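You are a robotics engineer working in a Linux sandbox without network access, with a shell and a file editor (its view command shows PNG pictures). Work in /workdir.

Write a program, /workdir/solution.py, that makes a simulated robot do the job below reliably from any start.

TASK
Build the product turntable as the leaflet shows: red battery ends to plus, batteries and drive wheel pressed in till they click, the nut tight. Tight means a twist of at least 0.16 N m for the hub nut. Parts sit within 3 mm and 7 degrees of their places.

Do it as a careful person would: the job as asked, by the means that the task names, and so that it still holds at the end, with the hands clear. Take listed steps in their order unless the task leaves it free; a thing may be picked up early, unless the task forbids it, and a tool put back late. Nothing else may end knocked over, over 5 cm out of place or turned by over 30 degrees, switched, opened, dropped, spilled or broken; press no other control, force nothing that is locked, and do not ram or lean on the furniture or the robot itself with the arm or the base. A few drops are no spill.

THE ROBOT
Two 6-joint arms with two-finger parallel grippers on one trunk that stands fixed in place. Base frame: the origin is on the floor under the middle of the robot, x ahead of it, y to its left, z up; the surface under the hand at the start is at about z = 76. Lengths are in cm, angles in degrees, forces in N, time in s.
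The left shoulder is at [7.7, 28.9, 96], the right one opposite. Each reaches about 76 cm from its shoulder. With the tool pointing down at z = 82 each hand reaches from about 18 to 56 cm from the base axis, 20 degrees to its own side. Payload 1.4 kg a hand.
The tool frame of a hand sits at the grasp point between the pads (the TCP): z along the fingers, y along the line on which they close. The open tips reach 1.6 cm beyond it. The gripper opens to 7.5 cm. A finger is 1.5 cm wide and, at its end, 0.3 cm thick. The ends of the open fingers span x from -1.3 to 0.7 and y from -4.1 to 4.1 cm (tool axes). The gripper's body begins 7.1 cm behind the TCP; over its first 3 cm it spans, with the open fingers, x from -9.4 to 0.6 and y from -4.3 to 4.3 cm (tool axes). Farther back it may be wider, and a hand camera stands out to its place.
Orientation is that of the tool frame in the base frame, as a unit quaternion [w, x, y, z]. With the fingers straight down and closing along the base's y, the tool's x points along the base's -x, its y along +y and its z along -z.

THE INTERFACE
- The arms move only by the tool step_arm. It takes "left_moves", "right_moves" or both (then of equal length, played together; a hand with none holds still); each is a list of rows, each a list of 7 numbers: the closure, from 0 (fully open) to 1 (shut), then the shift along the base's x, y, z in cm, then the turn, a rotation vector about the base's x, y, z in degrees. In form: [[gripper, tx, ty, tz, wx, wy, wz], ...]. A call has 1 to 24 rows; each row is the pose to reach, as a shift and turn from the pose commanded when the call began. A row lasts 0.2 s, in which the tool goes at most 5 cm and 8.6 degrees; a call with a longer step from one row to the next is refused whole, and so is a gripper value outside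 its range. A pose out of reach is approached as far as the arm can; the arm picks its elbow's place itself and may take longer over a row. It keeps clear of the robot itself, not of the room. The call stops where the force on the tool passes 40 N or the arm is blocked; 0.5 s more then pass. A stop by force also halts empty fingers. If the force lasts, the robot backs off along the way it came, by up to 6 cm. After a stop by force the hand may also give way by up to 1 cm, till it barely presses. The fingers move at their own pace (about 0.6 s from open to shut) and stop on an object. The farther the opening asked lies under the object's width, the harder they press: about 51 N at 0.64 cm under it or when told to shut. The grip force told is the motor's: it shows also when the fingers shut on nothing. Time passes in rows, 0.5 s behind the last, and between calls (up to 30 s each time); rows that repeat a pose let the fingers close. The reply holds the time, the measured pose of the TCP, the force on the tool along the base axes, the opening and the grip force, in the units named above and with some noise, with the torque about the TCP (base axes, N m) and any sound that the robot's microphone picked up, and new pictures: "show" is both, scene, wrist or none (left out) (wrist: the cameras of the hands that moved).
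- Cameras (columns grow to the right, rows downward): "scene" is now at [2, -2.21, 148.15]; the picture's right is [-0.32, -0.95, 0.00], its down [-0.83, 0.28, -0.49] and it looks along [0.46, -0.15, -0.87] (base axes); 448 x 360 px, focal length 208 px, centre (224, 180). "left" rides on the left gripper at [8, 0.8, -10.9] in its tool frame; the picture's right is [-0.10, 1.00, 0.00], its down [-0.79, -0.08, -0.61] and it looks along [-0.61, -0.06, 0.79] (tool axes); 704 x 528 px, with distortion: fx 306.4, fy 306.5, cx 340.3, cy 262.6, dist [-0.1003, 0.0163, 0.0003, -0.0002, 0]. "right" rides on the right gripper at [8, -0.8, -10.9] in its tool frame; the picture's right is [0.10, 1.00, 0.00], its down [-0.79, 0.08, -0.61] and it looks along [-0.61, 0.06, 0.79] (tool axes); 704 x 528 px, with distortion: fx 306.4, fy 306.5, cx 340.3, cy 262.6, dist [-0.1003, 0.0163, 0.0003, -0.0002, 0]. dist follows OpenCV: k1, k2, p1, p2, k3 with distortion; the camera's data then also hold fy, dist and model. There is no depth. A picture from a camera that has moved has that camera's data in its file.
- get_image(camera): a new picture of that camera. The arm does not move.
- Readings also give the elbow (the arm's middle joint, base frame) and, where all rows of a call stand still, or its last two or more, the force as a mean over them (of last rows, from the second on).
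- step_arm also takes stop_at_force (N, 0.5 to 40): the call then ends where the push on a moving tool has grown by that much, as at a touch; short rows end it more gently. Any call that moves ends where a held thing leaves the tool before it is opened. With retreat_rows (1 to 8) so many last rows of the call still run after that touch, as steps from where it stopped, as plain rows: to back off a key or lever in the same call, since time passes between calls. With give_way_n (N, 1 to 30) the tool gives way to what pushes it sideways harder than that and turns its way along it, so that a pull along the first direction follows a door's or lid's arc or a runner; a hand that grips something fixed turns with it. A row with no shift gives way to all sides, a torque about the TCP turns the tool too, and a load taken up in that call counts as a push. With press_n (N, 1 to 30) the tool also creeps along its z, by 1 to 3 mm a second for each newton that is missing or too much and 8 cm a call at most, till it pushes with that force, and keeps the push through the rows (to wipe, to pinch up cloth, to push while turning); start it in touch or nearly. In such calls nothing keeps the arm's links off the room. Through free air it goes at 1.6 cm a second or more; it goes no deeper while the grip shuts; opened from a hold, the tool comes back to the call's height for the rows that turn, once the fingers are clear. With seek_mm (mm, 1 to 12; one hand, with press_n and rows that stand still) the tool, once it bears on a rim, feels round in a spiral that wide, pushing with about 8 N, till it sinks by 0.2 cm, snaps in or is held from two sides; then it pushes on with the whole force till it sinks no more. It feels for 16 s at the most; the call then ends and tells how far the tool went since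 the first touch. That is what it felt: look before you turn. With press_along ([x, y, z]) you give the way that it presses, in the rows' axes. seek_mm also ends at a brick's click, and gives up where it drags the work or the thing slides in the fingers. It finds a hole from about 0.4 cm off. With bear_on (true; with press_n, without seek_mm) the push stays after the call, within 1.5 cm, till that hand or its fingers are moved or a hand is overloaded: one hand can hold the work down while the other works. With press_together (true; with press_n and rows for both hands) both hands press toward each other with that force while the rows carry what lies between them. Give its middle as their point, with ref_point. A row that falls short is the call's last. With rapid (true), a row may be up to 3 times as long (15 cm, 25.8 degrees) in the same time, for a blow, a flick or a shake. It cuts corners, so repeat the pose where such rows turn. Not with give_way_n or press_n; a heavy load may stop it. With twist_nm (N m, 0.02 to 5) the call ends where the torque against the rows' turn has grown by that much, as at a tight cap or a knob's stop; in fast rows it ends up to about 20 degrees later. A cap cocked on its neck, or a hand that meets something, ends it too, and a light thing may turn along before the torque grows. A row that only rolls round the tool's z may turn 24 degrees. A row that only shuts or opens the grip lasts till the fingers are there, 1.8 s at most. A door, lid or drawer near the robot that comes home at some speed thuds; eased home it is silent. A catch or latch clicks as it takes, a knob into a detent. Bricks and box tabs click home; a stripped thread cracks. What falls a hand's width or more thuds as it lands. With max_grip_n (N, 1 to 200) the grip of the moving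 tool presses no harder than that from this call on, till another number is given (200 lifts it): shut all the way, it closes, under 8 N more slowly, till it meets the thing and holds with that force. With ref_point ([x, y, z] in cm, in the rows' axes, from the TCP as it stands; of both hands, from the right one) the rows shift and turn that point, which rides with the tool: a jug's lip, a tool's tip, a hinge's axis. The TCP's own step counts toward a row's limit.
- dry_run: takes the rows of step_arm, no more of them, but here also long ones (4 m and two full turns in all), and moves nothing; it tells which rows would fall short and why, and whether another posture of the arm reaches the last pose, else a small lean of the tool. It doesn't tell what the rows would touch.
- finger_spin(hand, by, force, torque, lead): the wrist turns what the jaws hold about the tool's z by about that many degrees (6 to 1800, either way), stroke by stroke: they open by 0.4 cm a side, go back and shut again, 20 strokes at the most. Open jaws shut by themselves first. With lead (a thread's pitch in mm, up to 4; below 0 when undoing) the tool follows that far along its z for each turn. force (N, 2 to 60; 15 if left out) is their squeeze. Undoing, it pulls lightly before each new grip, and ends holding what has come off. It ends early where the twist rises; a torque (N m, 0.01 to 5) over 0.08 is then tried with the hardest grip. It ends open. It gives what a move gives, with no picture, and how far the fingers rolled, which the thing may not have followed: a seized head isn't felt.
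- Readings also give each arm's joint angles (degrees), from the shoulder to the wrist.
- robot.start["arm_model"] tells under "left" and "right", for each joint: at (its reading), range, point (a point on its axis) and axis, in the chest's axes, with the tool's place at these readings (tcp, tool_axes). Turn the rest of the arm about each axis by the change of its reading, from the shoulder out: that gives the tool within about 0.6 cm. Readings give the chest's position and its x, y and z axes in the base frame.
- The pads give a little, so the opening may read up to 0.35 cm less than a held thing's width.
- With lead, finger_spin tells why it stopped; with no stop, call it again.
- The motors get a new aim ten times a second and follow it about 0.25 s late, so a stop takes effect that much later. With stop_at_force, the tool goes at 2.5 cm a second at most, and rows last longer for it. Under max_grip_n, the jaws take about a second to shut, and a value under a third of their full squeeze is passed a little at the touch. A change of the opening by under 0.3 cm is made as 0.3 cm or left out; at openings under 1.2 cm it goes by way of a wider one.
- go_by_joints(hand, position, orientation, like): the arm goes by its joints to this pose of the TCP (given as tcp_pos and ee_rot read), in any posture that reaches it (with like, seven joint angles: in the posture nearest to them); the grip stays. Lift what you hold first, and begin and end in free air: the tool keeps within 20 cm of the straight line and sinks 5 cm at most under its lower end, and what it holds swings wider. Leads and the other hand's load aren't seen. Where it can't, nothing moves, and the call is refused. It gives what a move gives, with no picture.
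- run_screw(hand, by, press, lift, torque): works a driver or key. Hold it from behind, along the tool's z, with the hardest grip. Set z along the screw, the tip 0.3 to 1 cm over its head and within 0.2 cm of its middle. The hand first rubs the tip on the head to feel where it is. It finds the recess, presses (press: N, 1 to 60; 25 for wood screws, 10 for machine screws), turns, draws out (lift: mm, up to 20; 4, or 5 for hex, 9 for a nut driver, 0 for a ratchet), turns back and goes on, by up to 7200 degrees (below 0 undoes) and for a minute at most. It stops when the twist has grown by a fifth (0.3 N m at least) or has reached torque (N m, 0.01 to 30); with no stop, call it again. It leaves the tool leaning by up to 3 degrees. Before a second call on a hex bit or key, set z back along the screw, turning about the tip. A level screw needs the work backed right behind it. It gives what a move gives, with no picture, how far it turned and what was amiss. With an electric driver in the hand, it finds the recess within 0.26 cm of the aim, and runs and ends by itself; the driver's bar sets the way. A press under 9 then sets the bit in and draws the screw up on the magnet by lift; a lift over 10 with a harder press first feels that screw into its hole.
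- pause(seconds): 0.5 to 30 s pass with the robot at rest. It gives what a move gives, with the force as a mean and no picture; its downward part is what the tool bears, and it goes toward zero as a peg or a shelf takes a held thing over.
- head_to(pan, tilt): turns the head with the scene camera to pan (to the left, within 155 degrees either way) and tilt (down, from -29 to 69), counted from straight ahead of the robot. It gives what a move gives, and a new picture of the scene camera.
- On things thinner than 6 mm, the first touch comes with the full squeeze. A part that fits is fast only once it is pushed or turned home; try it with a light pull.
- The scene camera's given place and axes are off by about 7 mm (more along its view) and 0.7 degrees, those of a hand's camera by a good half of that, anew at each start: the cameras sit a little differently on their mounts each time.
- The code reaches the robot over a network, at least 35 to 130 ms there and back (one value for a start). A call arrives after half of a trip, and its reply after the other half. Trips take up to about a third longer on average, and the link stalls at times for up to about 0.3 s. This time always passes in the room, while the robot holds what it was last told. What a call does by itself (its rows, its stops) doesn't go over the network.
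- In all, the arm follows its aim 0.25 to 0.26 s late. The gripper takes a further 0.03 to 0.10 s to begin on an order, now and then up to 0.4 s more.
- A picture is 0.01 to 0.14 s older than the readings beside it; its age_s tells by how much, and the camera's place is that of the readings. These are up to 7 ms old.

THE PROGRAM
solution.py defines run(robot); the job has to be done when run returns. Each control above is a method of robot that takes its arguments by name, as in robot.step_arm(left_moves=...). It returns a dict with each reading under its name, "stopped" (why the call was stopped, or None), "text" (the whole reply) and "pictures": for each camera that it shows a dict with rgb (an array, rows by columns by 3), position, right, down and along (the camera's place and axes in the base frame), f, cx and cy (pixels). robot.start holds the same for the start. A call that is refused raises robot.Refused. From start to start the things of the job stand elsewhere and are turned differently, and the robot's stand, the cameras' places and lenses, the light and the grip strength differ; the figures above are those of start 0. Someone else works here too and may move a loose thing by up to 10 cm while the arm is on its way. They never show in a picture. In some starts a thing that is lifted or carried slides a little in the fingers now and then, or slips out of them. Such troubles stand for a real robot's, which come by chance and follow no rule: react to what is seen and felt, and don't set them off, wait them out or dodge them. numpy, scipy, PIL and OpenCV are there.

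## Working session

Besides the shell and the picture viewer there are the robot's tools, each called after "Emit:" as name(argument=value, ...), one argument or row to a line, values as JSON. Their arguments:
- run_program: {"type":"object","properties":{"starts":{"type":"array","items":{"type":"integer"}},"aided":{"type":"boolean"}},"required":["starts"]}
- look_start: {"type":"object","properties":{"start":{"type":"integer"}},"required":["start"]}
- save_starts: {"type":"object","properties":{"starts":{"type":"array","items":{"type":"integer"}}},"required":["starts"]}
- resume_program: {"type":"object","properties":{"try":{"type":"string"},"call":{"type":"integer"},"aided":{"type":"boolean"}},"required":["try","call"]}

Start 0 reads:
time_s: 0.0
left_tcp_pos: [31.39, 11.05, 99.03]
left_ee_rot: [0.004, 0.003, 1.0, -0.011]
left_ft_force: [-0.2, -0.3, 1.0]
left_moment: [-0.04, -0.01, 0.0]
left_width: 7.5
left_grip_force: 0.0
left_joint angles: [32.1, 17.1, 0.0, 82.5, 79.5, 89.2, 31.8]
left_elbow: [14.31, 24.8, 121.21]
right_tcp_pos: [25.52, -47.3, 98.61]
right_ee_rot: [-0.002, 0.003, 1.0, -0.006]
right_ft_force: [-0.3, 0.1, -0.9]
right_moment: [-0.01, 0.0, 0.01]
right_width: 7.5
right_grip_force: 0.1
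right_joint angles: [-35.4, 4.8, 0.0, 98.2, 76.7, 90.7, -35.1]
right_elbow: [9.42, -32.5, 122.29]
chest position: [0.01, 0.0, 95.99]
chest axes: [[1.0, -0.0002, 0.0], [0.0002, 1.0, 0.0], [0.0, 0.0, 1.0]]
head pan, tilt: [-18.5, 60.8]
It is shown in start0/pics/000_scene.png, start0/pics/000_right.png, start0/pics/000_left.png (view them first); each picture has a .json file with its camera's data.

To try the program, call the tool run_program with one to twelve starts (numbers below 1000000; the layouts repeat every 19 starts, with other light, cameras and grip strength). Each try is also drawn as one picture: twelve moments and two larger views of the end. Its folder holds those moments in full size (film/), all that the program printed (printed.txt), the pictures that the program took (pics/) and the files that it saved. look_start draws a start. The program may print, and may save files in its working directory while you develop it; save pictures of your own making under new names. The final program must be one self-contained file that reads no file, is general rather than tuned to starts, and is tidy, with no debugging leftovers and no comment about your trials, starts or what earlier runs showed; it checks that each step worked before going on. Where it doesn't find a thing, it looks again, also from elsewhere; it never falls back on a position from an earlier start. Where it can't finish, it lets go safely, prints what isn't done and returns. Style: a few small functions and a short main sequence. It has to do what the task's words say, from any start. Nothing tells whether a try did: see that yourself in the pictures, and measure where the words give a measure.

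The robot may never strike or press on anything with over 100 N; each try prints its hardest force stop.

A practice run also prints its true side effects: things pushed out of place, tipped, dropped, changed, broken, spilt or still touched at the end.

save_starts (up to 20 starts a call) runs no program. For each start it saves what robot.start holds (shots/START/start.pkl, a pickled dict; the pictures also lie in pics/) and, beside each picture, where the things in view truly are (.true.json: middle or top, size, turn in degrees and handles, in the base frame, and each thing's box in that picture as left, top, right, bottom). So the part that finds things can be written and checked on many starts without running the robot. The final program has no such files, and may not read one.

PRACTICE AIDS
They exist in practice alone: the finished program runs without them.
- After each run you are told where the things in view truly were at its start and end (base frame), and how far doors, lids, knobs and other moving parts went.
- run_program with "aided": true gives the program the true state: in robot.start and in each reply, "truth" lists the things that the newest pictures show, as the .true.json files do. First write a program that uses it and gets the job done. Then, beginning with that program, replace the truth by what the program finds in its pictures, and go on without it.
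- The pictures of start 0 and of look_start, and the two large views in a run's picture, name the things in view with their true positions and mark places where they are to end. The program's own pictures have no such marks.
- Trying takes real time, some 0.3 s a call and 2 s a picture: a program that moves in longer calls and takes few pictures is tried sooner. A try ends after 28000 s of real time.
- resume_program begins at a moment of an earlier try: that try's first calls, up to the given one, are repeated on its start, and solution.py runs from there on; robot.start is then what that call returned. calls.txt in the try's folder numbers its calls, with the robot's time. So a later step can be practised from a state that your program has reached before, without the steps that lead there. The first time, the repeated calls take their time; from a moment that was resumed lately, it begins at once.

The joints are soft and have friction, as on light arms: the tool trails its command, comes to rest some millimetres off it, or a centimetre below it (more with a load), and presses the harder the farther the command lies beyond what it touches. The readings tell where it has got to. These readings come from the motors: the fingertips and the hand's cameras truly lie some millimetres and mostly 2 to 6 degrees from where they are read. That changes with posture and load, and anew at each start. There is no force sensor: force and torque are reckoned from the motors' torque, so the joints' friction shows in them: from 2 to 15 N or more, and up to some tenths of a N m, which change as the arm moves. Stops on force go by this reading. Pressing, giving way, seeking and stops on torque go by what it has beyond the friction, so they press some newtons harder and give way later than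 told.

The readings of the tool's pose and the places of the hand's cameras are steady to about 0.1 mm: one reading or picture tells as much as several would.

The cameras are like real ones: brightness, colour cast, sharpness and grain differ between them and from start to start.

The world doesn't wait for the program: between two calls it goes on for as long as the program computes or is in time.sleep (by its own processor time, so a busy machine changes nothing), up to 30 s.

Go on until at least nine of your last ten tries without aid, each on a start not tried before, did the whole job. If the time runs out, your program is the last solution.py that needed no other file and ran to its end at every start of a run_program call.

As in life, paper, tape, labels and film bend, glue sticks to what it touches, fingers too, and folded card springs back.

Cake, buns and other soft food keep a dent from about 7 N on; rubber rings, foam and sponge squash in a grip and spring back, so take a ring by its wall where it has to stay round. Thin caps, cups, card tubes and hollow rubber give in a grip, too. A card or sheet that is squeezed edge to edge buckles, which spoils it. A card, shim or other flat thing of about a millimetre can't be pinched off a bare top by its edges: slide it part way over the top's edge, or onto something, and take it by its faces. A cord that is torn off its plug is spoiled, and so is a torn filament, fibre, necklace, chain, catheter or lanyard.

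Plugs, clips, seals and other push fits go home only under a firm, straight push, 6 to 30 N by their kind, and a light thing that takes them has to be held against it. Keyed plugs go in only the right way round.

```bash
cd /workdir && ls -laR . | head -100 && nproc && free -g
```

```text
.:
total 16
drwxr-xr-x  4 agent agent 4096 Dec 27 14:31 .
drwxr-xr-x 22 root  root  4096 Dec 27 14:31 ..
drwxr-xr-x  2 agent agent 4096 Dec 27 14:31 pics
drwxr-xr-x  3 agent agent 4096 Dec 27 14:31 start0

./pics:
total 8
drwxr-xr-x 2 agent agent 4096 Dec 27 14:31 .
drwxr-xr-x 4 agent agent 4096 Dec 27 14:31 ..

./start0:
total 12
drwxr-xr-x 3 agent agent 4096 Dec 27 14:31 .
drwxr-xr-x 4 agent agent 4096 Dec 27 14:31 ..
drwxr-xr-x 2 agent agent 4096 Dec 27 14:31 pics

./start0/pics:
total 1152
drwxr-xr-x 2 agent agent   4096 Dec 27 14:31 .
drwxr-xr-x 3 agent agent   4096 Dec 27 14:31 ..
-rw-r--r-- 1 agent agent    276 Jan  1  1970 000_left.json
-rw-r--r-- 1 agent agent 431047 Jan  1  1970 000_left.png
-rw-r--r-- 1 agent agent    276 Jan  1  1970 000_right.json
-rw-r--r-- 1 agent agent 483965 Jan  1  1970 000_right.png
-rw-r--r-- 1 agent agent    194 Jan  1  1970 000_scene.json
-rw-r--r-- 1 agent agent 235687 Jan  1  1970 000_scene.png
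2
               total        used        free      shared  buff/cache   available
Mem:               3           0           3           0           0           3
Swap:              0           0           0
```

View /workdir/start0/pics/000_scene.png

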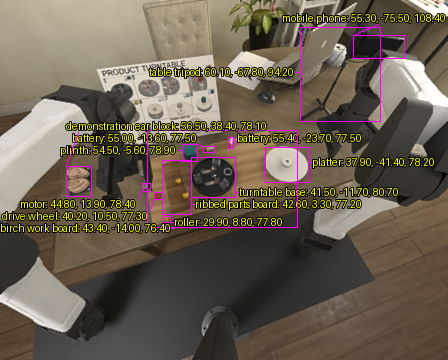

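View /workdir/start0/pics/000_right.png

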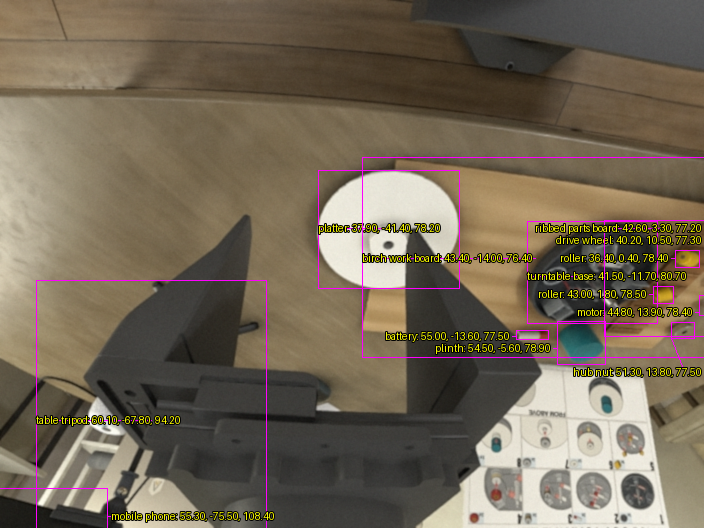

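View /workdir/start0/pics/000_left.png

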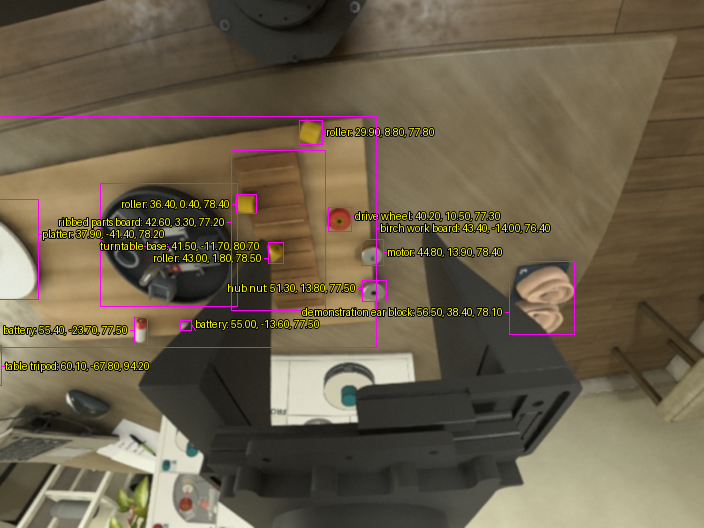

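Emit:
save_starts(
  starts=[0,1,2,3,4,5,6,7,8,9,10,11,12,13,14,15,16,17,18],
)

```text
shots/0: start.pkl, pics/000_scene.true.json, pics/000_right.true.json, pics/000_left.true.json
shots/1: start.pkl, pics/000_scene.true.json, pics/000_right.true.json, pics/000_left.true.json
shots/2: start.pkl, pics/000_scene.true.json, pics/000_right.true.json, pics/000_left.true.json
shots/3: start.pkl, pics/000_scene.true.json, pics/000_right.true.json, pics/000_left.true.json
shots/4: start.pkl, pics/000_scene.true.json, pics/000_right.true.json, pics/000_left.true.json
shots/5: start.pkl, pics/000_scene.true.json, pics/000_right.true.json, pics/000_left.true.json
shots/6: start.pkl, pics/000_scene.true.json, pics/000_right.true.json, pics/000_left.true.json
shots/7: start.pkl, pics/000_scene.true.json, pics/000_right.true.json, pics/000_left.true.json
shots/8: start.pkl, pics/000_scene.true.json, pics/000_right.true.json, pics/000_left.true.json
shots/9: start.pkl, pics/000_scene.true.json, pics/000_right.true.json, pics/000_left.true.json
shots/10: start.pkl, pics/000_scene.true.json, pics/000_right.true.json, pics/000_left.true.json
shots/11: start.pkl, pics/000_scene.true.json, pics/000_right.true.json, pics/000_left.true.json
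shots/12: start.pkl, pics/000_scene.true.json, pics/000_right.true.json, pics/000_left.true.json
shots/13: start.pkl, pics/000_scene.true.json, pics/000_right.true.json, pics/000_left.true.json
shots/14: start.pkl, pics/000_scene.true.json, pics/000_right.true.json, pics/000_left.true.json
shots/15: start.pkl, pics/000_scene.true.json, pics/000_right.true.json, pics/000_left.true.json
shots/16: start.pkl, pics/000_scene.true.json, pics/000_right.true.json, pics/000_left.true.json
shots/17: start.pkl, pics/000_scene.true.json, pics/000_right.true.json, pics/000_left.true.json
shots/18: start.pkl, pics/000_scene.true.json, pics/000_right.true.json, pics/000_left.true.json
```

```bash
cd /workdir && cat start0/pics/*.json; python3 -c "import sys,cv2,scipy,numpy,PIL;print(sys.version,cv2.__version__,scipy.__version__,numpy.__version__,PIL.__version__)"; pip list 2>/dev/null
```

```text
{"position": [23.27, 12.15, 109.88], "right": [0.1035, 0.9944, -0.0209], "down": [0.7836, -0.0686, 0.6174], "along": [0.6126, -0.0803, -0.7864], "f": 306.4, "cx": 340.3, "cy": 262.6, "fy": 306.5, "dist": [-0.1003, 0.0163, 0.0003, -0.0002, 0], "model": "radial", "age_s": 0.03}{"position": [17.45, -47.94, 109.5], "right": [-0.0917, 0.9957, -0.0125], "down": [0.7907, 0.0804, 0.6069], "along": [0.6053, 0.0458, -0.7947], "f": 306.4, "cx": 340.3, "cy": 262.6, "fy": 306.5, "dist": [-0.1003, 0.0163, 0.0003, -0.0002, 0], "model": "radial", "age_s": 0.025}{"position": [2.0, -2.21, 148.15], "right": [-0.3175, -0.9483, 0.0], "down": [-0.8281, 0.2772, -0.4873], "along": [0.462, -0.1547, -0.8733], "f": 208.0, "cx": 224.0, "cy": 180.0, "age_s": 0.025}3.13.15 (main, Aug  5 2026, 12:25:43) [GCC 15.3.0] 4.12.0 1.16.1 2.3.5 12.3.0
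```

```bash
cd /workdir && ls -R shots/0; for c in scene left right; do cat shots/0/pics/000_$c.true.json; echo; done; python3 -c "
import pickle,pprint
d=pickle.load(open('shots/0/start.pkl','rb'))
for k,v in d.items():
    if k=='pictures':
        for c,p in v.items(): print(c,{a:(b if a!='rgb' else b.shape) for a,b in p.items()})
    else: print(k,':',v)
"
```

```text
shots/0:
pics
start.pkl

shots/0/pics:
000_left.json
000_left.png
000_left.true.json
000_right.json
000_right.png
000_right.true.json
000_scene.json
000_scene.png
000_scene.true.json
{"time_s": 0.0, "things": [{"name": "turntable base", "centre": [41.5, -11.7, 80.7], "size": [17.0, 17.0, 7.9], "yaw": -91.0, "tilt": 0, "foot_top_z": [76.8, 84.7], "box": [191, 157, 235, 197]}, {"name": "roller", "centre": [29.9, 8.8, 77.8], "size": [1.8, 2.0, 2.0], "yaw": -118.0, "tilt": 0, "foot_top_z": [76.8, 78.8], "box": [163, 216, 170, 222]}, {"name": "roller", "centre": [36.4, 0.4, 78.4], "size": [1.8, 2.0, 2.0], "yaw": -101.0, "tilt": 0, "foot_top_z": [77.4, 79.4]}, {"name": "roller", "centre": [43.0, 1.8, 78.5], "size": [1.8, 2.0, 2.0], "yaw": 127.0, "tilt": 30, "foot_top_z": [77.0, 79.9]}, {"name": "motor", "centre": [44.8, 13.9, 78.4], "size": [2.5, 2.5, 3.3], "yaw": -25.0, "tilt": 0, "foot_top_z": [76.8, 80.1], "box": [142, 183, 150, 191]}, {"name": "platter", "centre": [37.9, -41.4, 78.2], "size": [17.0, 17.0, 2.9], "yaw": 21.0, "tilt": 0, "foot_top_z": [76.8, 79.7], "box": [265, 147, 308, 182]}, {"name": "plinth", "centre": [54.5, -5.6, 78.9], "size": [5.4, 5.4, 4.3], "yaw": 80.0, "tilt": 0, "foot_top_z": [76.8, 81.1], "box": [182, 144, 197, 161]}, {"name": "battery", "centre": [55.4, -23.7, 77.5], "size": [5.0, 1.4, 1.4], "yaw": 148.0, "tilt": 0, "foot_top_z": [76.8, 78.2], "box": [228, 137, 233, 148]}, {"name":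 "battery", "centre": [55.0, -13.6, 77.5], "size": [5.0, 1.4, 1.4], "yaw": 97.0, "tilt": 0, "foot_top_z": [76.8, 78.2], "box": [203, 146, 214, 152]}, {"name": "drive wheel", "centre": [40.2, 10.5, 77.3], "size": [2.7, 2.7, 1.1], "yaw": 69.0, "tilt": 0, "foot_top_z": [76.8, 77.9], "box": [154, 192, 162, 199]}, {"name": "hub nut", "centre": [51.3, 13.8, 77.5], "size": [3.0, 2.9, 1.5], "yaw": -80.0, "tilt": 0, "foot_top_z": [76.8, 78.3]}, {"name": "ribbed parts board", "centre": [42.6, 3.3, 77.2], "size": [7.0, 22.0, 0.8], "yaw": -91.0, "tilt": 0, "foot_top_z": [76.8, 77.6], "box": [162, 160, 191, 214]}, {"name": "birch work board", "centre": [43.4, -14.0, 76.4], "size": [56.0, 29.0, 0.8], "yaw": -91.0, "tilt": 0, "foot_top_z": [76.0, 76.8], "box": [147, 130, 297, 227]}, {"name": "table tripod", "centre": [60.1, -67.8, 94.2], "size": [16.5, 19.1, 36.7], "yaw": -90.0, "tilt": 0, "foot_top_z": [75.9, 112.6], "box": [300, 27, 380, 121]}, {"name": "mobile phone", "centre": [55.3, -75.5, 108.4], "size": [13.8, 6.7, 0.8], "yaw": -112.0, "tilt": 90, "foot_top_z": [104.6, 112.1], "box": [353, 35, 404, 58]}, {"name": "demonstration ear block", "centre": [56.5, 38.4, 78.1], "size": [7.6, 11.2, 4.2], "yaw": -90.0, "tilt": 0, "foot_top_z": [76.0, 80.2], "box": [66, 166, 91, 196]}]}
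{"time_s": 0.0, "things": [{"name": "turntable base", "centre": [41.5, -11.7, 80.7], "size": [17.0, 17.0, 7.9], "yaw": -91.0, "tilt": 0, "foot_top_z": [76.8, 84.7], "box": [100, 183, 237, 306]}, {"name": "roller", "centre": [29.9, 8.8, 77.8], "size": [1.8, 2.0, 2.0], "yaw": -118.0, "tilt": 0, "foot_top_z": [76.8, 78.8], "box": [299, 120, 322, 144]}, {"name": "roller", "centre": [36.4, 0.4, 78.4], "size": [1.8, 2.0, 2.0], "yaw": -101.0, "tilt": 0, "foot_top_z": [77.4, 79.4], "box": [236, 194, 256, 213]}, {"name": "roller", "centre": [43.0, 1.8, 78.5], "size": [1.8, 2.0, 2.0], "yaw": 127.0, "tilt": 30, "foot_top_z": [77.0, 79.9], "box": [268, 242, 283, 263]}, {"name": "motor", "centre": [44.8, 13.9, 78.4], "size": [2.5, 2.5, 3.3], "yaw": -25.0, "tilt": 0, "foot_top_z": [76.8, 80.1], "box": [361, 239, 383, 265]}, {"name": "platter", "centre": [37.9, -41.4, 78.2], "size": [17.0, 17.0, 2.9], "yaw": 21.0, "tilt": 0, "foot_top_z": [76.8, 79.7], "box": [-35, 199, 38, 299]}, {"name": "plinth", "centre": [54.5, -5.6, 78.9], "size": [5.4, 5.4, 4.3], "yaw": 80.0, "tilt": 0, "foot_top_z": [76.8, 81.1]}, {"name": "battery", "centre": [55.4, -23.7, 77.5], "size": [5.0, 1.4, 1.4], "yaw": 148.0, "tilt": 0, "foot_top_z": [76.8, 78.2], "box": [134, 317, 147, 343]}, {"name": "battery", "centre": [55.0, -13.6, 77.5], "size": [5.0, 1.4, 1.4], "yaw": 97.0, "tilt": 0, "foot_top_z": [76.8, 78.2], "box": [180, 320, 191, 330]}, {"name": "drive wheel", "centre": [40.2, 10.5, 77.3], "size": [2.7, 2.7, 1.1], "yaw": 69.0, "tilt": 0, "foot_top_z": [76.8, 77.9], "box": [328, 207, 351, 231]}, {"name": "hub nut", "centre": [51.3, 13.8, 77.5], "size": [3.0, 2.9, 1.5], "yaw": -80.0, "tilt": 0, "foot_top_z": [76.8, 78.3], "box": [362, 280, 386, 301]}, {"name": "ribbed parts board", "centre": [42.6, 3.3, 77.2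], "size": [7.0, 22.0, 0.8], "yaw": -91.0, "tilt": 0, "foot_top_z": [76.8, 77.6], "box": [231, 150, 325, 310]}, {"name": "birch work board", "centre": [43.4, -14.0, 76.4], "size": [56.0, 29.0, 0.8], "yaw": -91.0, "tilt": 0, "foot_top_z": [76.0, 76.8], "box": [-35, 116, 376, 347]}, {"name": "table tripod", "centre": [60.1, -67.8, 94.2], "size": [16.5, 19.1, 36.7], "yaw": -90.0, "tilt": 0, "foot_top_z": [75.9, 112.6], "box": [-34, 345, 1, 385]}, {"name": "mobile phone", "centre": [55.3, -75.5, 108.4], "size": [13.8, 6.7, 0.8], "yaw": -112.0, "tilt": 90, "foot_top_z": [104.6, 112.1]}, {"name": "demonstration ear block", "centre": [56.5, 38.4, 78.1], "size": [7.6, 11.2, 4.2], "yaw": -90.0, "tilt": 0, "foot_top_z": [76.0, 80.2], "box": [509, 261, 574, 334]}]}
{"time_s": 0.0, "things": [{"name": "turntable base", "centre": [41.5, -11.7, 80.7], "size": [17.0, 17.0, 7.9], "yaw": -91.0, "tilt": 0, "foot_top_z": [76.8, 84.7], "box": [527, 221, 657, 323]}, {"name": "roller", "centre": [29.9, 8.8, 77.8], "size": [1.8, 2.0, 2.0], "yaw": -118.0, "tilt": 0, "foot_top_z": [76.8, 78.8]}, {"name": "roller", "centre": [36.4, 0.4, 78.4], "size": [1.8, 2.0, 2.0], "yaw": -101.0, "tilt": 0, "foot_top_z": [77.4, 79.4], "box": [675, 250, 699, 267]}, {"name": "roller", "centre": [43.0, 1.8, 78.5], "size": [1.8, 2.0, 2.0], "yaw": 127.0, "tilt": 30, "foot_top_z": [77.0, 79.9], "box": [653, 286, 673, 303]}, {"name": "motor", "centre": [44.8, 13.9, 78.4], "size": [2.5, 2.5, 3.3], "yaw": -25.0, "tilt": 0, "foot_top_z": [76.8, 80.1], "box": [699, 295, 715, 315]}, {"name": "platter", "centre": [37.9, -41.4, 78.2], "size": [17.0, 17.0, 2.9], "yaw": 21.0, "tilt": 0, "foot_top_z": [76.8, 79.7], "box": [318, 170, 459, 288]}, {"name": "plinth", "centre": [54.5, -5.6, 78.9], "size": [5.4, 5.4, 4.3], "yaw": 80.0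, "tilt": 0, "foot_top_z": [76.8, 81.1], "box": [557, 321, 605, 364]}, {"name": "battery", "centre": [55.4, -23.7, 77.5], "size": [5.0, 1.4, 1.4], "yaw": 148.0, "tilt": 0, "foot_top_z": [76.8, 78.2]}, {"name": "battery", "centre": [55.0, -13.6, 77.5], "size": [5.0, 1.4, 1.4], "yaw": 97.0, "tilt": 0, "foot_top_z": [76.8, 78.2], "box": [516, 330, 548, 339]}, {"name": "drive wheel", "centre": [40.2, 10.5, 77.3], "size": [2.7, 2.7, 1.1], "yaw": 69.0, "tilt": 0, "foot_top_z": [76.8, 77.9], "box": [704, 271, 715, 288]}, {"name": "hub nut", "centre": [51.3, 13.8, 77.5], "size": [3.0, 2.9, 1.5], "yaw": -80.0, "tilt": 0, "foot_top_z": [76.8, 78.3], "box": [671, 322, 694, 338]}, {"name": "ribbed parts board", "centre": [42.6, 3.3, 77.2], "size": [7.0, 22.0, 0.8], "yaw": -91.0, "tilt": 0, "foot_top_z": [76.8, 77.6], "box": [604, 220, 715, 336]}, {"name": "birch work board", "centre": [43.4, -14.0, 76.4], "size": [56.0, 29.0, 0.8], "yaw": -91.0, "tilt": 0, "foot_top_z": [76.0, 76.8], "box": [362, 157, 714, 357]}, {"name": "table tripod", "centre": [60.1, -67.8, 94.2], "size": [16.5, 19.1, 36.7], "yaw": -90.0, "tilt": 0, "foot_top_z": [75.9, 112.6], "box": [36, 280, 266, 556]}, {"name": "mobile phone", "centre": [55.3, -75.5, 108.4], "size": [13.8, 6.7, 0.8], "yaw": -112.0, "tilt": 90, "foot_top_z": [104.6, 112.1], "box": [-28, 488, 107, 545]}, {"name": "demonstration ear block", "centre": [56.5, 38.4, 78.1], "size": [7.6, 11.2, 4.2], "yaw": -90.0, "tilt": 0, "foot_top_z": [76.0, 80.2]}]}
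stopped : None
text : time_s: 0.0
left_tcp_pos: [31.39, 11.05, 99.03]
left_ee_rot: [0.004, 0.003, 1.0, -0.011]
left_ft_force: [-0.2, -0.3, 1.0]
left_moment: [-0.04, -0.01, 0.0]
left_width: 7.5
left_grip_force: 0.0
left_joint angles: [32.1, 17.1, 0.0, 82.5, 79.5, 89.2, 31.8]
left_elbow: [14.31, 24.8, 121.21]
right_tcp_pos: [25.52, -47.3, 98.61]
right_ee_rot: [-0.002, 0.003, 1.0, -0.006]
right_ft_force: [-0.3, 0.1, -0.9]
right_moment: [-0.01, 0.0, 0.01]
right_width: 7.5
right_grip_force: 0.1
right_joint angles: [-35.4, 4.8, 0.0, 98.2, 76.7, 90.7, -35.1]
right_elbow: [9.42, -32.5, 122.29]
chest position: [0.01, 0.0, 95.99]
chest axes: [[1.0, -0.0002, 0.0], [0.0002, 1.0, 0.0], [0.0, 0.0, 1.0]]
head pan, tilt: [-18.5, 60.8]
time_s : 0.0
left_tcp_pos : [31.39, 11.05, 99.03]
left_ee_rot : [0.004, 0.003, 1.0, -0.011]
left_ft_force : [-0.2, -0.3, 1.0]
left_moment : [-0.04, -0.01, 0.0]
left_width : 7.5
left_grip_force : 0.0
left_joint angles : [32.1, 17.1, 0.0, 82.5, 79.5, 89.2, 31.8]
left_elbow : [14.31, 24.8, 121.21]
right_tcp_pos : [25.52, -47.3, 98.61]
right_ee_rot : [-0.002, 0.003, 1.0, -0.006]
right_ft_force : [-0.3, 0.1, -0.9]
right_moment : [-0.01, 0.0, 0.01]
right_width : 7.5
right_grip_force : 0.1
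right_joint angles : [-35.4, 4.8, 0.0, 98.2, 76.7, 90.7, -35.1]
right_elbow : [9.42, -32.5, 122.29]
chest position : [0.01, 0.0, 95.99]
chest axes : [[1.0, -0.0002, 0.0], [0.0002, 1.0, 0.0], [0.0, 0.0, 1.0]]
head pan, tilt : [-18.5, 60.8]
scene {'position': array([  2.  ,  -2.21, 148.15]), 'right': array([-0.3175, -0.9483,  0.    ]), 'down': array([-0.8281,  0.2772, -0.4873]), 'along': array([ 0.462 , -0.1547, -0.8733]), 'f': 208.0, 'cx': 224.0, 'cy': 180.0, 'age_s': 0.025, 'rgb': (360, 448, 3)}
right {'position': array([ 17.45, -47.94, 109.5 ]), 'right': array([-0.0917,  0.9957, -0.0125]), 'down': array([0.7907, 0.0804, 0.6069]), 'along': array([ 0.6053,  0.0458, -0.7947]), 'f': 306.4, 'cx': 340.3, 'cy': 262.6, 'fy': 306.5, 'dist': array([-0.1003,  0.0163,  0.0003, -0.0002,  0.    ]), 'model': 'radial', 'age_s': 0.025, 'rgb': (528, 704, 3)}
left {'position': array([ 23.27,  12.15, 109.88]), 'right': array([ 0.1035,  0.9944, -0.0209]), 'down': array([ 0.7836, -0.0686,  0.6174]), 'along': array([ 0.6126, -0.0803, -0.7864]), 'f': 306.4, 'cx': 340.3, 'cy': 262.6, 'fy': 306.5, 'dist': array([-0.1003,  0.0163,  0.0003, -0.0002,  0.    ]), 'model': 'radial', 'age_s': 0.03, 'rgb': (528, 704, 3)}
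arm_model : {'left': {'at': [32.1, 17.09, 0.0, 82.47, 79.51, 89.16, 31.78], 'range': [[-148.0, 173.0], [-88.0, 118.0], [0.0, 0.0], [2.0, 175.0], [-88.0, 88.0], [2.0, 178.0], [-118.0, 118.0]], 'point': [[6.0, 30.0, -4.09], [7.69, 28.94, 0.0], [7.69, 28.94, 0.0], [14.26, 24.81, 25.23], [35.57, 11.45, 27.08], [39.02, 9.29, 19.75], [35.7, 11.31, 16.16]], 'axis': [[0.0, 0.0, -1.0], [0.5314, 0.8471, 0.0], [0.0, 0.0, 0.0], [0.5314, 0.8471, 0.0], [0.5314, 0.8471, 0.0], [0.847, -0.5313, 0.0163], [-0.006, 0.0211, 0.9998]], 'slides': [False, False, False, False, False, False, False], 'tcp': [31.38, 11.06, 3.03], 'tool_axes': [[-1.0, 0.0056, -0.0061], [0.0058, 0.9998, -0.021], [0.006, -0.0211, -0.9998]]}, 'right': {'at': [-35.44, 4.85, 0.0, 98.17, 76.75, 90.73, -35.13], 'range': [[-148.0, 173.0], [-88.0, 118.0], [0.0, 0.0], [2.0, 175.0], [-88.0, 88.0], [2.0, 178.0], [-118.0, 118.0]], 'point': [[6.0, -30.0, -4.09], [7.63, -31.16, 0.0], [7.63, -31.16, 0.0], [9.45, -32.45, 26.31], [30.0, -47.08, 26.63], [33.24, -49.39, 19.25], [30.01, -47.14, 15.7]], 'axis': [[0.0, 0.0, 1.0], [0.5798, 0.8147, 0.0], [0.0, 0.0, 0.0], [0.5798, 0.8147, 0.0], [0.5798, 0.8147, 0.0], [-0.8147, 0.5798, -0.0041], [-0.0041, -0.0128, -0.9999]], 'slides': [False, False, False, False, False, False, False], 'tcp': [25.55, -47.28, 2.62], 'tool_axes': [[-1.0, 0.0054, 0.004], [0.0053, 0.9999, -0.0128], [-0.0041, -0.0128, -0.9999]]}}
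```

```bash
cd /workdir && mkdir -p v && python3 -c "
import pickle,cv2,numpy as np
ims=[]
for s in range(19):
    d=pickle.load(open(f'shots/{s}/start.pkl','rb'))
    im=d['pictures']['scene']['rgb'][:,:,::-1].copy()
    cv2.putText(im,str(s),(5,350),0,1,(0,255,255),2)
    ims.append(im)
ims.append(ims[0]*0)
for k in range(0,20,12):
    sub=ims[k:k+12]
    rows=[np.hstack(sub[i:i+4]) for i in range(0,len(sub),4)]
    cv2.imwrite(f'v/scenes{k}.png',np.vstack(rows))
d=pickle.load(open(f'shots/0/start.pkl','rb'))
im=d['pictures']['right']['rgb'][:,:,::-1]
cv2.imwrite('v/leaf.png',cv2.resize(im[350:528,450:680][::-1,::-1],None,fx=5,fy=5,interpolation=cv2.INTER_CUBIC))
"
```

```text
(no output)
```

View /workdir/v/scenes0.png

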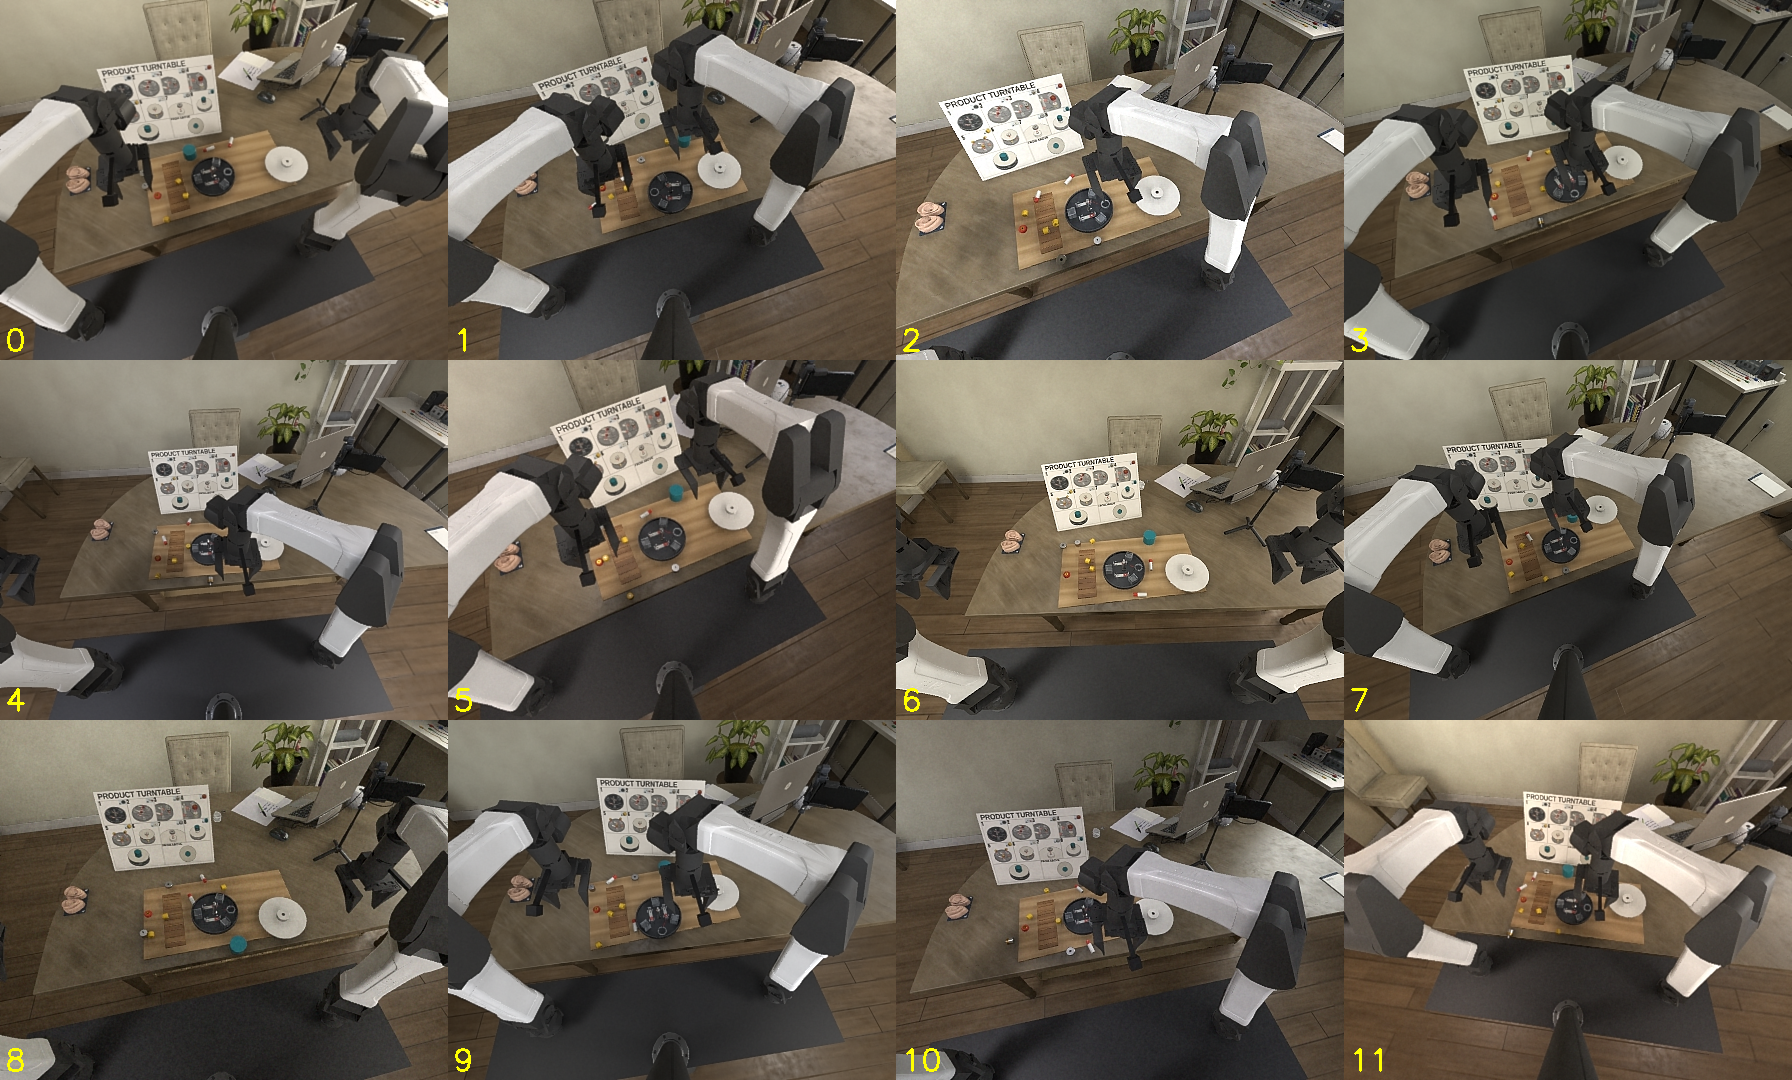

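View /workdir/v/leaf.png

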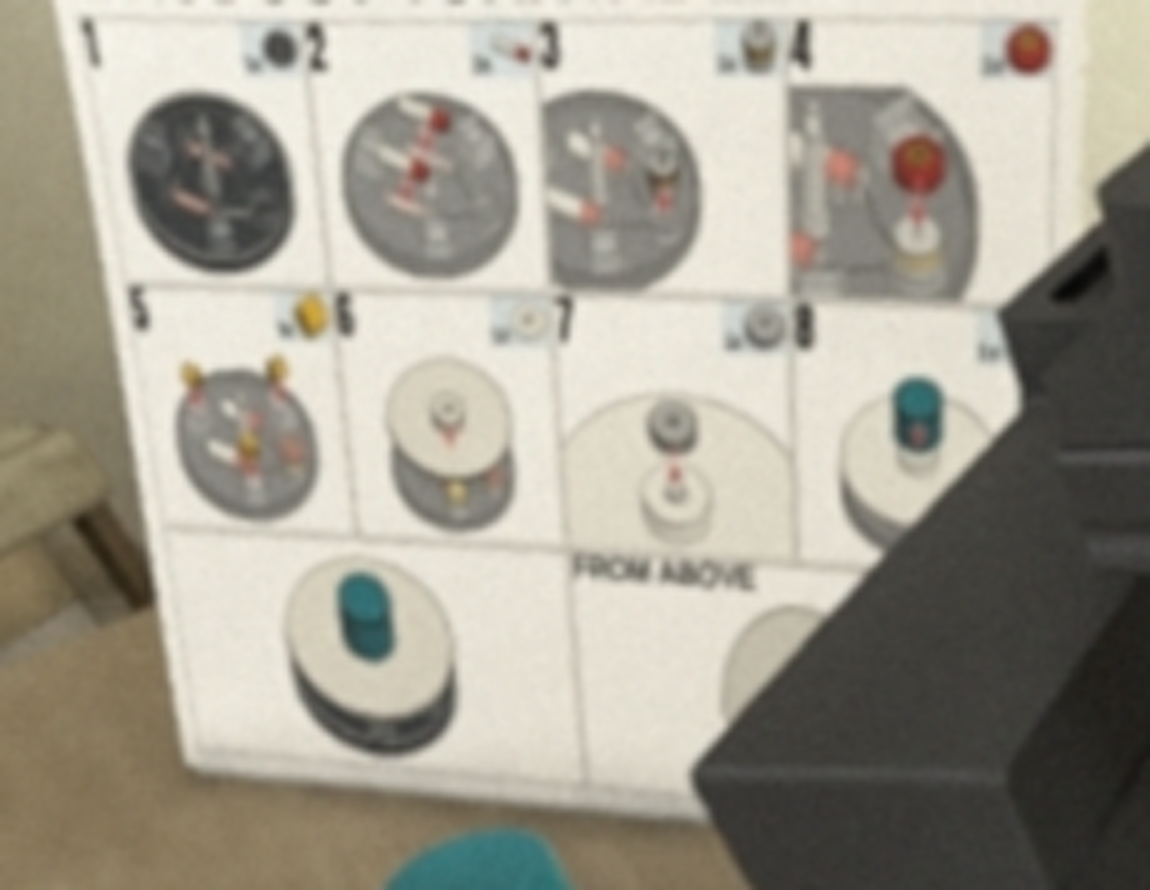

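```bash
cd /workdir && cat > truth.py <<'E'
import json,glob
def things(s):
    out=[]
    for c in ['scene','left','right']:
        for t in json.load(open(f'shots/{s}/pics/000_{c}.true.json'))['things']:
            if not any(o['name']==t['name'] and o['centre']==t['centre'] for o in out): out.append(t)
    return out
if __name__=='__main__':
    import pickle
    for s in range(19):
        d=pickle.load(open(f'shots/{s}/start.pkl','rb'))
        print('---',s,d['left_tcp_pos'],d['right_tcp_pos'],d['head pan, tilt'],d['pictures']['scene']['f'],d['pictures']['left']['f'],d['pictures']['right']['f'],d['chest position'])
        for t in sorted(things(s),key=lambda t:t['name']):
            if t['name'] in('mobile phone','table tripod','demonstration ear block'): continue
            print('  ',t['name'][:12],t['centre'],t['yaw'],t['tilt'],t['foot_top_z'], t['size'] if s<2 else '')
E
python3 truth.py
```

```text
--- 0 [31.39, 11.05, 99.03] [25.52, -47.3, 98.61] [-18.5, 60.8] 208.0 306.4 306.4 [0.01, 0.0, 95.99]
   battery [55.4, -23.7, 77.5] 148.0 0 [76.8, 78.2] [5.0, 1.4, 1.4]
   battery [55.0, -13.6, 77.5] 97.0 0 [76.8, 78.2] [5.0, 1.4, 1.4]
   birch work b [43.4, -14.0, 76.4] -91.0 0 [76.0, 76.8] [56.0, 29.0, 0.8]
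   drive wheel [40.2, 10.5, 77.3] 69.0 0 [76.8, 77.9] [2.7, 2.7, 1.1]
   hub nut [51.3, 13.8, 77.5] -80.0 0 [76.8, 78.3] [3.0, 2.9, 1.5]
   motor [44.8, 13.9, 78.4] -25.0 0 [76.8, 80.1] [2.5, 2.5, 3.3]
   platter [37.9, -41.4, 78.2] 21.0 0 [76.8, 79.7] [17.0, 17.0, 2.9]
   plinth [54.5, -5.6, 78.9] 80.0 0 [76.8, 81.1] [5.4, 5.4, 4.3]
   ribbed parts [42.6, 3.3, 77.2] -91.0 0 [76.8, 77.6] [7.0, 22.0, 0.8]
   roller [29.9, 8.8, 77.8] -118.0 0 [76.8, 78.8] [1.8, 2.0, 2.0]
   roller [36.4, 0.4, 78.4] -101.0 0 [77.4, 79.4] [1.8, 2.0, 2.0]
   roller [43.0, 1.8, 78.5] 127.0 30 [77.0, 79.9] [1.8, 2.0, 2.0]
   turntable ba [41.5, -11.7, 80.7] -91.0 0 [76.8, 84.7] [17.0, 17.0, 7.9]
--- 1 [26.4, 7.81, 98.98] [29.66, -15.2, 102.98] [-16.5, 63.0] 203.3 306.4 306.4 [-0.02, 0.01, 96.01]
   battery [34.0, 18.8, 77.3] 107.0 15 [75.9, 78.6] [5.0, 1.4, 1.4]
   battery [41.7, 5.0, 78.3] -70.0 0 [77.6, 79.0] [5.0, 1.4, 1.4]
   birch work b [37.2, -10.2, 76.4] -90.0 0 [76.0, 76.8] [56.0, 29.0, 0.8]
   drive wheel [39.9, 15.1, 77.3] 142.0 0 [76.8, 77.9] [2.7, 2.7, 1.1]
   hub nut [47.6, -2.0, 77.5] 108.0 0 [76.8, 78.3] [3.0, 2.9, 1.5]
   motor [47.7, 15.0, 78.4] 77.0 0 [76.8, 80.1] [2.5, 2.5, 3.3]
   platter [34.3, -30.7, 78.2] -179.0 0 [76.8, 79.7] [17.0, 17.0, 2.9]
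   plinth [51.4, -21.6, 78.9] 88.0 0 [76.8, 81.1] [5.4, 5.4, 4.3]
   ribbed parts [36.2, 7.1, 77.2] -90.0 0 [76.8, 77.6] [7.0, 22.0, 0.8]
   roller [54.2, -14.7, 76.9] -163.0 90 [76.0, 77.8] [1.8, 2.0, 2.0]
   roller [35.2, 12.4, 77.8] 112.0 0 [76.8, 78.8] [1.8, 2.0, 2.0]
   roller [36.7, 6.1, 78.4] 87.0 22 [77.1, 79.7] [1.8, 2.0, 2.0]
   turntable ba [30.7, -9.4, 80.7] 77.0 0 [76.8, 84.7] [17.0, 17.0, 7.9]
--- 2 [26.72, 45.1, 98.49] [31.33, -11.84, 98.95] [-19.5, 55.9] 224.0 306.4 306.4 [0.01, 0.0, 96.01]
   battery [51.6, 12.0, 78.3] 162.0 11 [77.1, 79.5] 
   battery [56.0, -0.6, 77.5] -51.0 0 [76.8, 78.2] 
   birch work b [42.5, -6.7, 76.4] -90.0 0 [76.0, 76.8] 
   drive wheel [41.2, 18.7, 77.3] -90.0 0 [76.8, 77.9] 
   hub nut [27.1, 8.4, 77.1] -14.0 32 [75.4, 78.7] 
   motor [28.4, -4.0, 78.4] 11.0 0 [76.8, 80.1] 
   platter [38.0, -29.4, 78.2] 12.0 0 [76.8, 79.7] 
   plinth [58.7, -17.7, 78.6] 13.0 11 [75.9, 81.4] 
   ribbed parts [41.7, 10.6, 77.2] -90.0 0 [76.8, 77.6] 
   roller [46.6, 17.3, 77.8] 163.0 0 [76.8, 78.8] 
   roller [39.1, 7.6, 78.6] -1.0 18 [77.4, 79.8] 
   roller [37.6, 11.2, 78.4] -88.0 22 [77.1, 79.7] 
   turntable ba [40.5, -4.4, 80.7] -90.0 0 [76.8, 84.7] 
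--- 3 [31.5, 12.36, 98.99] [28.86, -16.68, 99.04] [-20.5, 59.0] 209.0 306.4 306.4 [0.0, -0.01, 96.0]
   battery [59.9, -6.0, 77.5] 150.0 0 [76.8, 78.2] 
   battery [38.9, 13.1, 77.5] -168.0 0 [76.8, 78.2] 
   birch work b [47.5, -14.0, 76.4] -90.0 0 [76.0, 76.8] 
   drive wheel [46.0, 11.3, 77.3] -90.0 0 [76.8, 77.9] 
   hub nut [58.2, 11.4, 77.5] 1.0 0 [76.8, 78.3] 
   motor [29.7, -2.0, 77.2] 86.0 90 [75.8, 78.7] 
   platter [43.1, -41.1, 78.2] -112.0 0 [76.8, 79.7] 
   plinth [61.8, -27.4, 78.9] 143.0 0 [76.8, 81.1] 
   ribbed parts [46.5, 3.2, 77.2] -90.0 0 [76.8, 77.6] 
   roller [59.0, -13.9, 77.8] -65.0 0 [76.8, 78.8] 
   roller [50.7, 9.1, 77.7] 172.0 90 [76.8, 78.6] 
   roller [42.3, -6.7, 77.8] -2.0 13 [76.6, 79.0] 
   turntable ba [41.8, -16.1, 80.7] -169.0 0 [76.8, 84.7] 
--- 4 [23.01, 49.92, 102.86] [26.63, -6.75, 98.9] [-4.9, 54.3] 186.7 306.4 306.4 [-0.0, 0.01, 96.01]
   battery [57.3, 22.1, 77.5] -160.0 0 [76.8, 78.2] 
   birch work b [52.5, -0.8, 76.4] -91.0 0 [76.0, 76.8] 
   drive wheel [47.9, 24.3, 77.3] -177.0 0 [76.8, 77.9] 
   hub nut [62.6, 27.0, 77.5] -121.0 0 [76.8, 78.3] 
   motor [34.9, 1.8, 77.2] -92.0 90 [75.5, 79.0] 
   platter [50.4, -24.4, 78.2] -173.0 0 [76.8, 79.7] 
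   plinth [68.4, -1.9, 78.7] -75.0 13 [75.8, 81.5] 
   ribbed parts [51.7, 16.5, 77.2] -91.0 0 [76.8, 77.6] 
   roller [39.2, 23.1, 77.8] 163.0 0 [76.8, 78.8] 
   roller [45.4, 16.6, 78.4] -94.0 0 [77.4, 79.4] 
   roller [52.7, 10.8, 77.7] 144.0 90 [76.8, 78.6] 
   turntable ba [50.6, 1.5, 80.7] -91.0 0 [76.8, 84.7] 
--- 5 [26.86, 5.91, 98.95] [34.72, -27.56, 98.95] [-24.3, 63.5] 221.8 306.4 306.4 [0.0, -0.01, 96.01]
   battery [50.2, 5.0, 77.5] -54.0 0 [76.8, 78.2] 
   battery [48.5, -11.6, 77.5] -75.0 0 [76.8, 78.2] 
   birch work b [38.2, -15.4, 76.4] -90.0 0 [76.0, 76.8] 
   drive wheel [36.7, 9.9, 77.3] -90.0 0 [76.8, 77.9] 
   hub nut [50.9, 11.6, 77.5] 123.0 0 [76.8, 78.3] 
   motor [23.9, -12.9, 78.4] 27.0 0 [76.8, 80.1] 
   platter [36.6, -41.7, 78.2] 170.0 0 [76.8, 79.7] 
   plinth [51.7, -25.6, 78.9] 46.0 0 [76.8, 81.1] 
   ribbed parts [37.2, 1.8, 77.2] -90.0 0 [76.8, 77.6] 
   roller [21.5, 3.9, 76.9] 38.0 90 [76.0, 77.8] 
   roller [40.5, -0.8, 78.5] 4.0 13 [77.4, 79.7] 
   roller [36.9, 7.4, 77.7] 170.0 90 [76.8, 78.6] 
   turntable ba [36.2, -13.2, 80.7] -90.0 0 [76.8, 84.7] 
   turntable le [72.0, -13.8, 89.3] -82.0 0 [76.0, 102.5] 
--- 6 [25.28, 47.73, 102.46] [27.33, -44.94, 101.01] [-1.7, 52.0] 200.6 306.4 306.4 [-0.01, 0.01, 96.0]
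   battery [34.6, -7.3, 77.5] 88.0 0 [76.8, 78.2] 
   battery [47.3, -12.9, 77.5] -3.0 0 [76.8, 78.2] Traceback (most recent call last):
  File "/workdir/truth.py", line 15, in <module>
    print('  ',t['name'][:12],t['centre'],t['yaw'],t['tilt'],t['foot_top_z'], t['size'] if s<2 else '')
                                          ~^^^^^^^
KeyError: 'yaw'
```

Emit:
look_start(
  start=6,
)

```text
time_s: 0.0
left_tcp_pos: [25.28, 47.73, 102.46]
left_ee_rot: [-0.001, -0.001, 1.0, 0.004]
left_ft_force: [0.3, -0.7, -0.1]
left_moment: [0.03, 0.03, -0.04]
left_width: 7.51
left_grip_force: 0.0
left_joint angles: [-36.6, 5.7, 0.0, 88.5, 85.6, 90.5, -36.4]
left_elbow: [9.71, 32.69, 122.3]
right_tcp_pos: [27.33, -44.94, 101.01]
right_ee_rot: [-0.001, 0.002, 1.0, -0.009]
right_ft_force: [-0.3, -0.6, 0.1]
right_moment: [-0.03, -0.01, 0.01]
right_width: 7.51
right_grip_force: 0.0
right_joint angles: [-29.6, 5.5, 0.0, 92.0, 82.1, 90.9, -29.4]
right_elbow: [9.91, -32.21, 122.29]
chest position: [-0.01, 0.01, 96.0]
chest axes: [[1.0, -0.0002, 0.0], [0.0002, 1.0, 0.0], [0.0, 0.0, 1.0]]
head pan, tilt: [-1.7, 52.0]
pictures: runs/002_start6/pics/000_scene.png, runs/002_start6/pics/000_right.png, runs/002_start6/pics/000_left.png
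```

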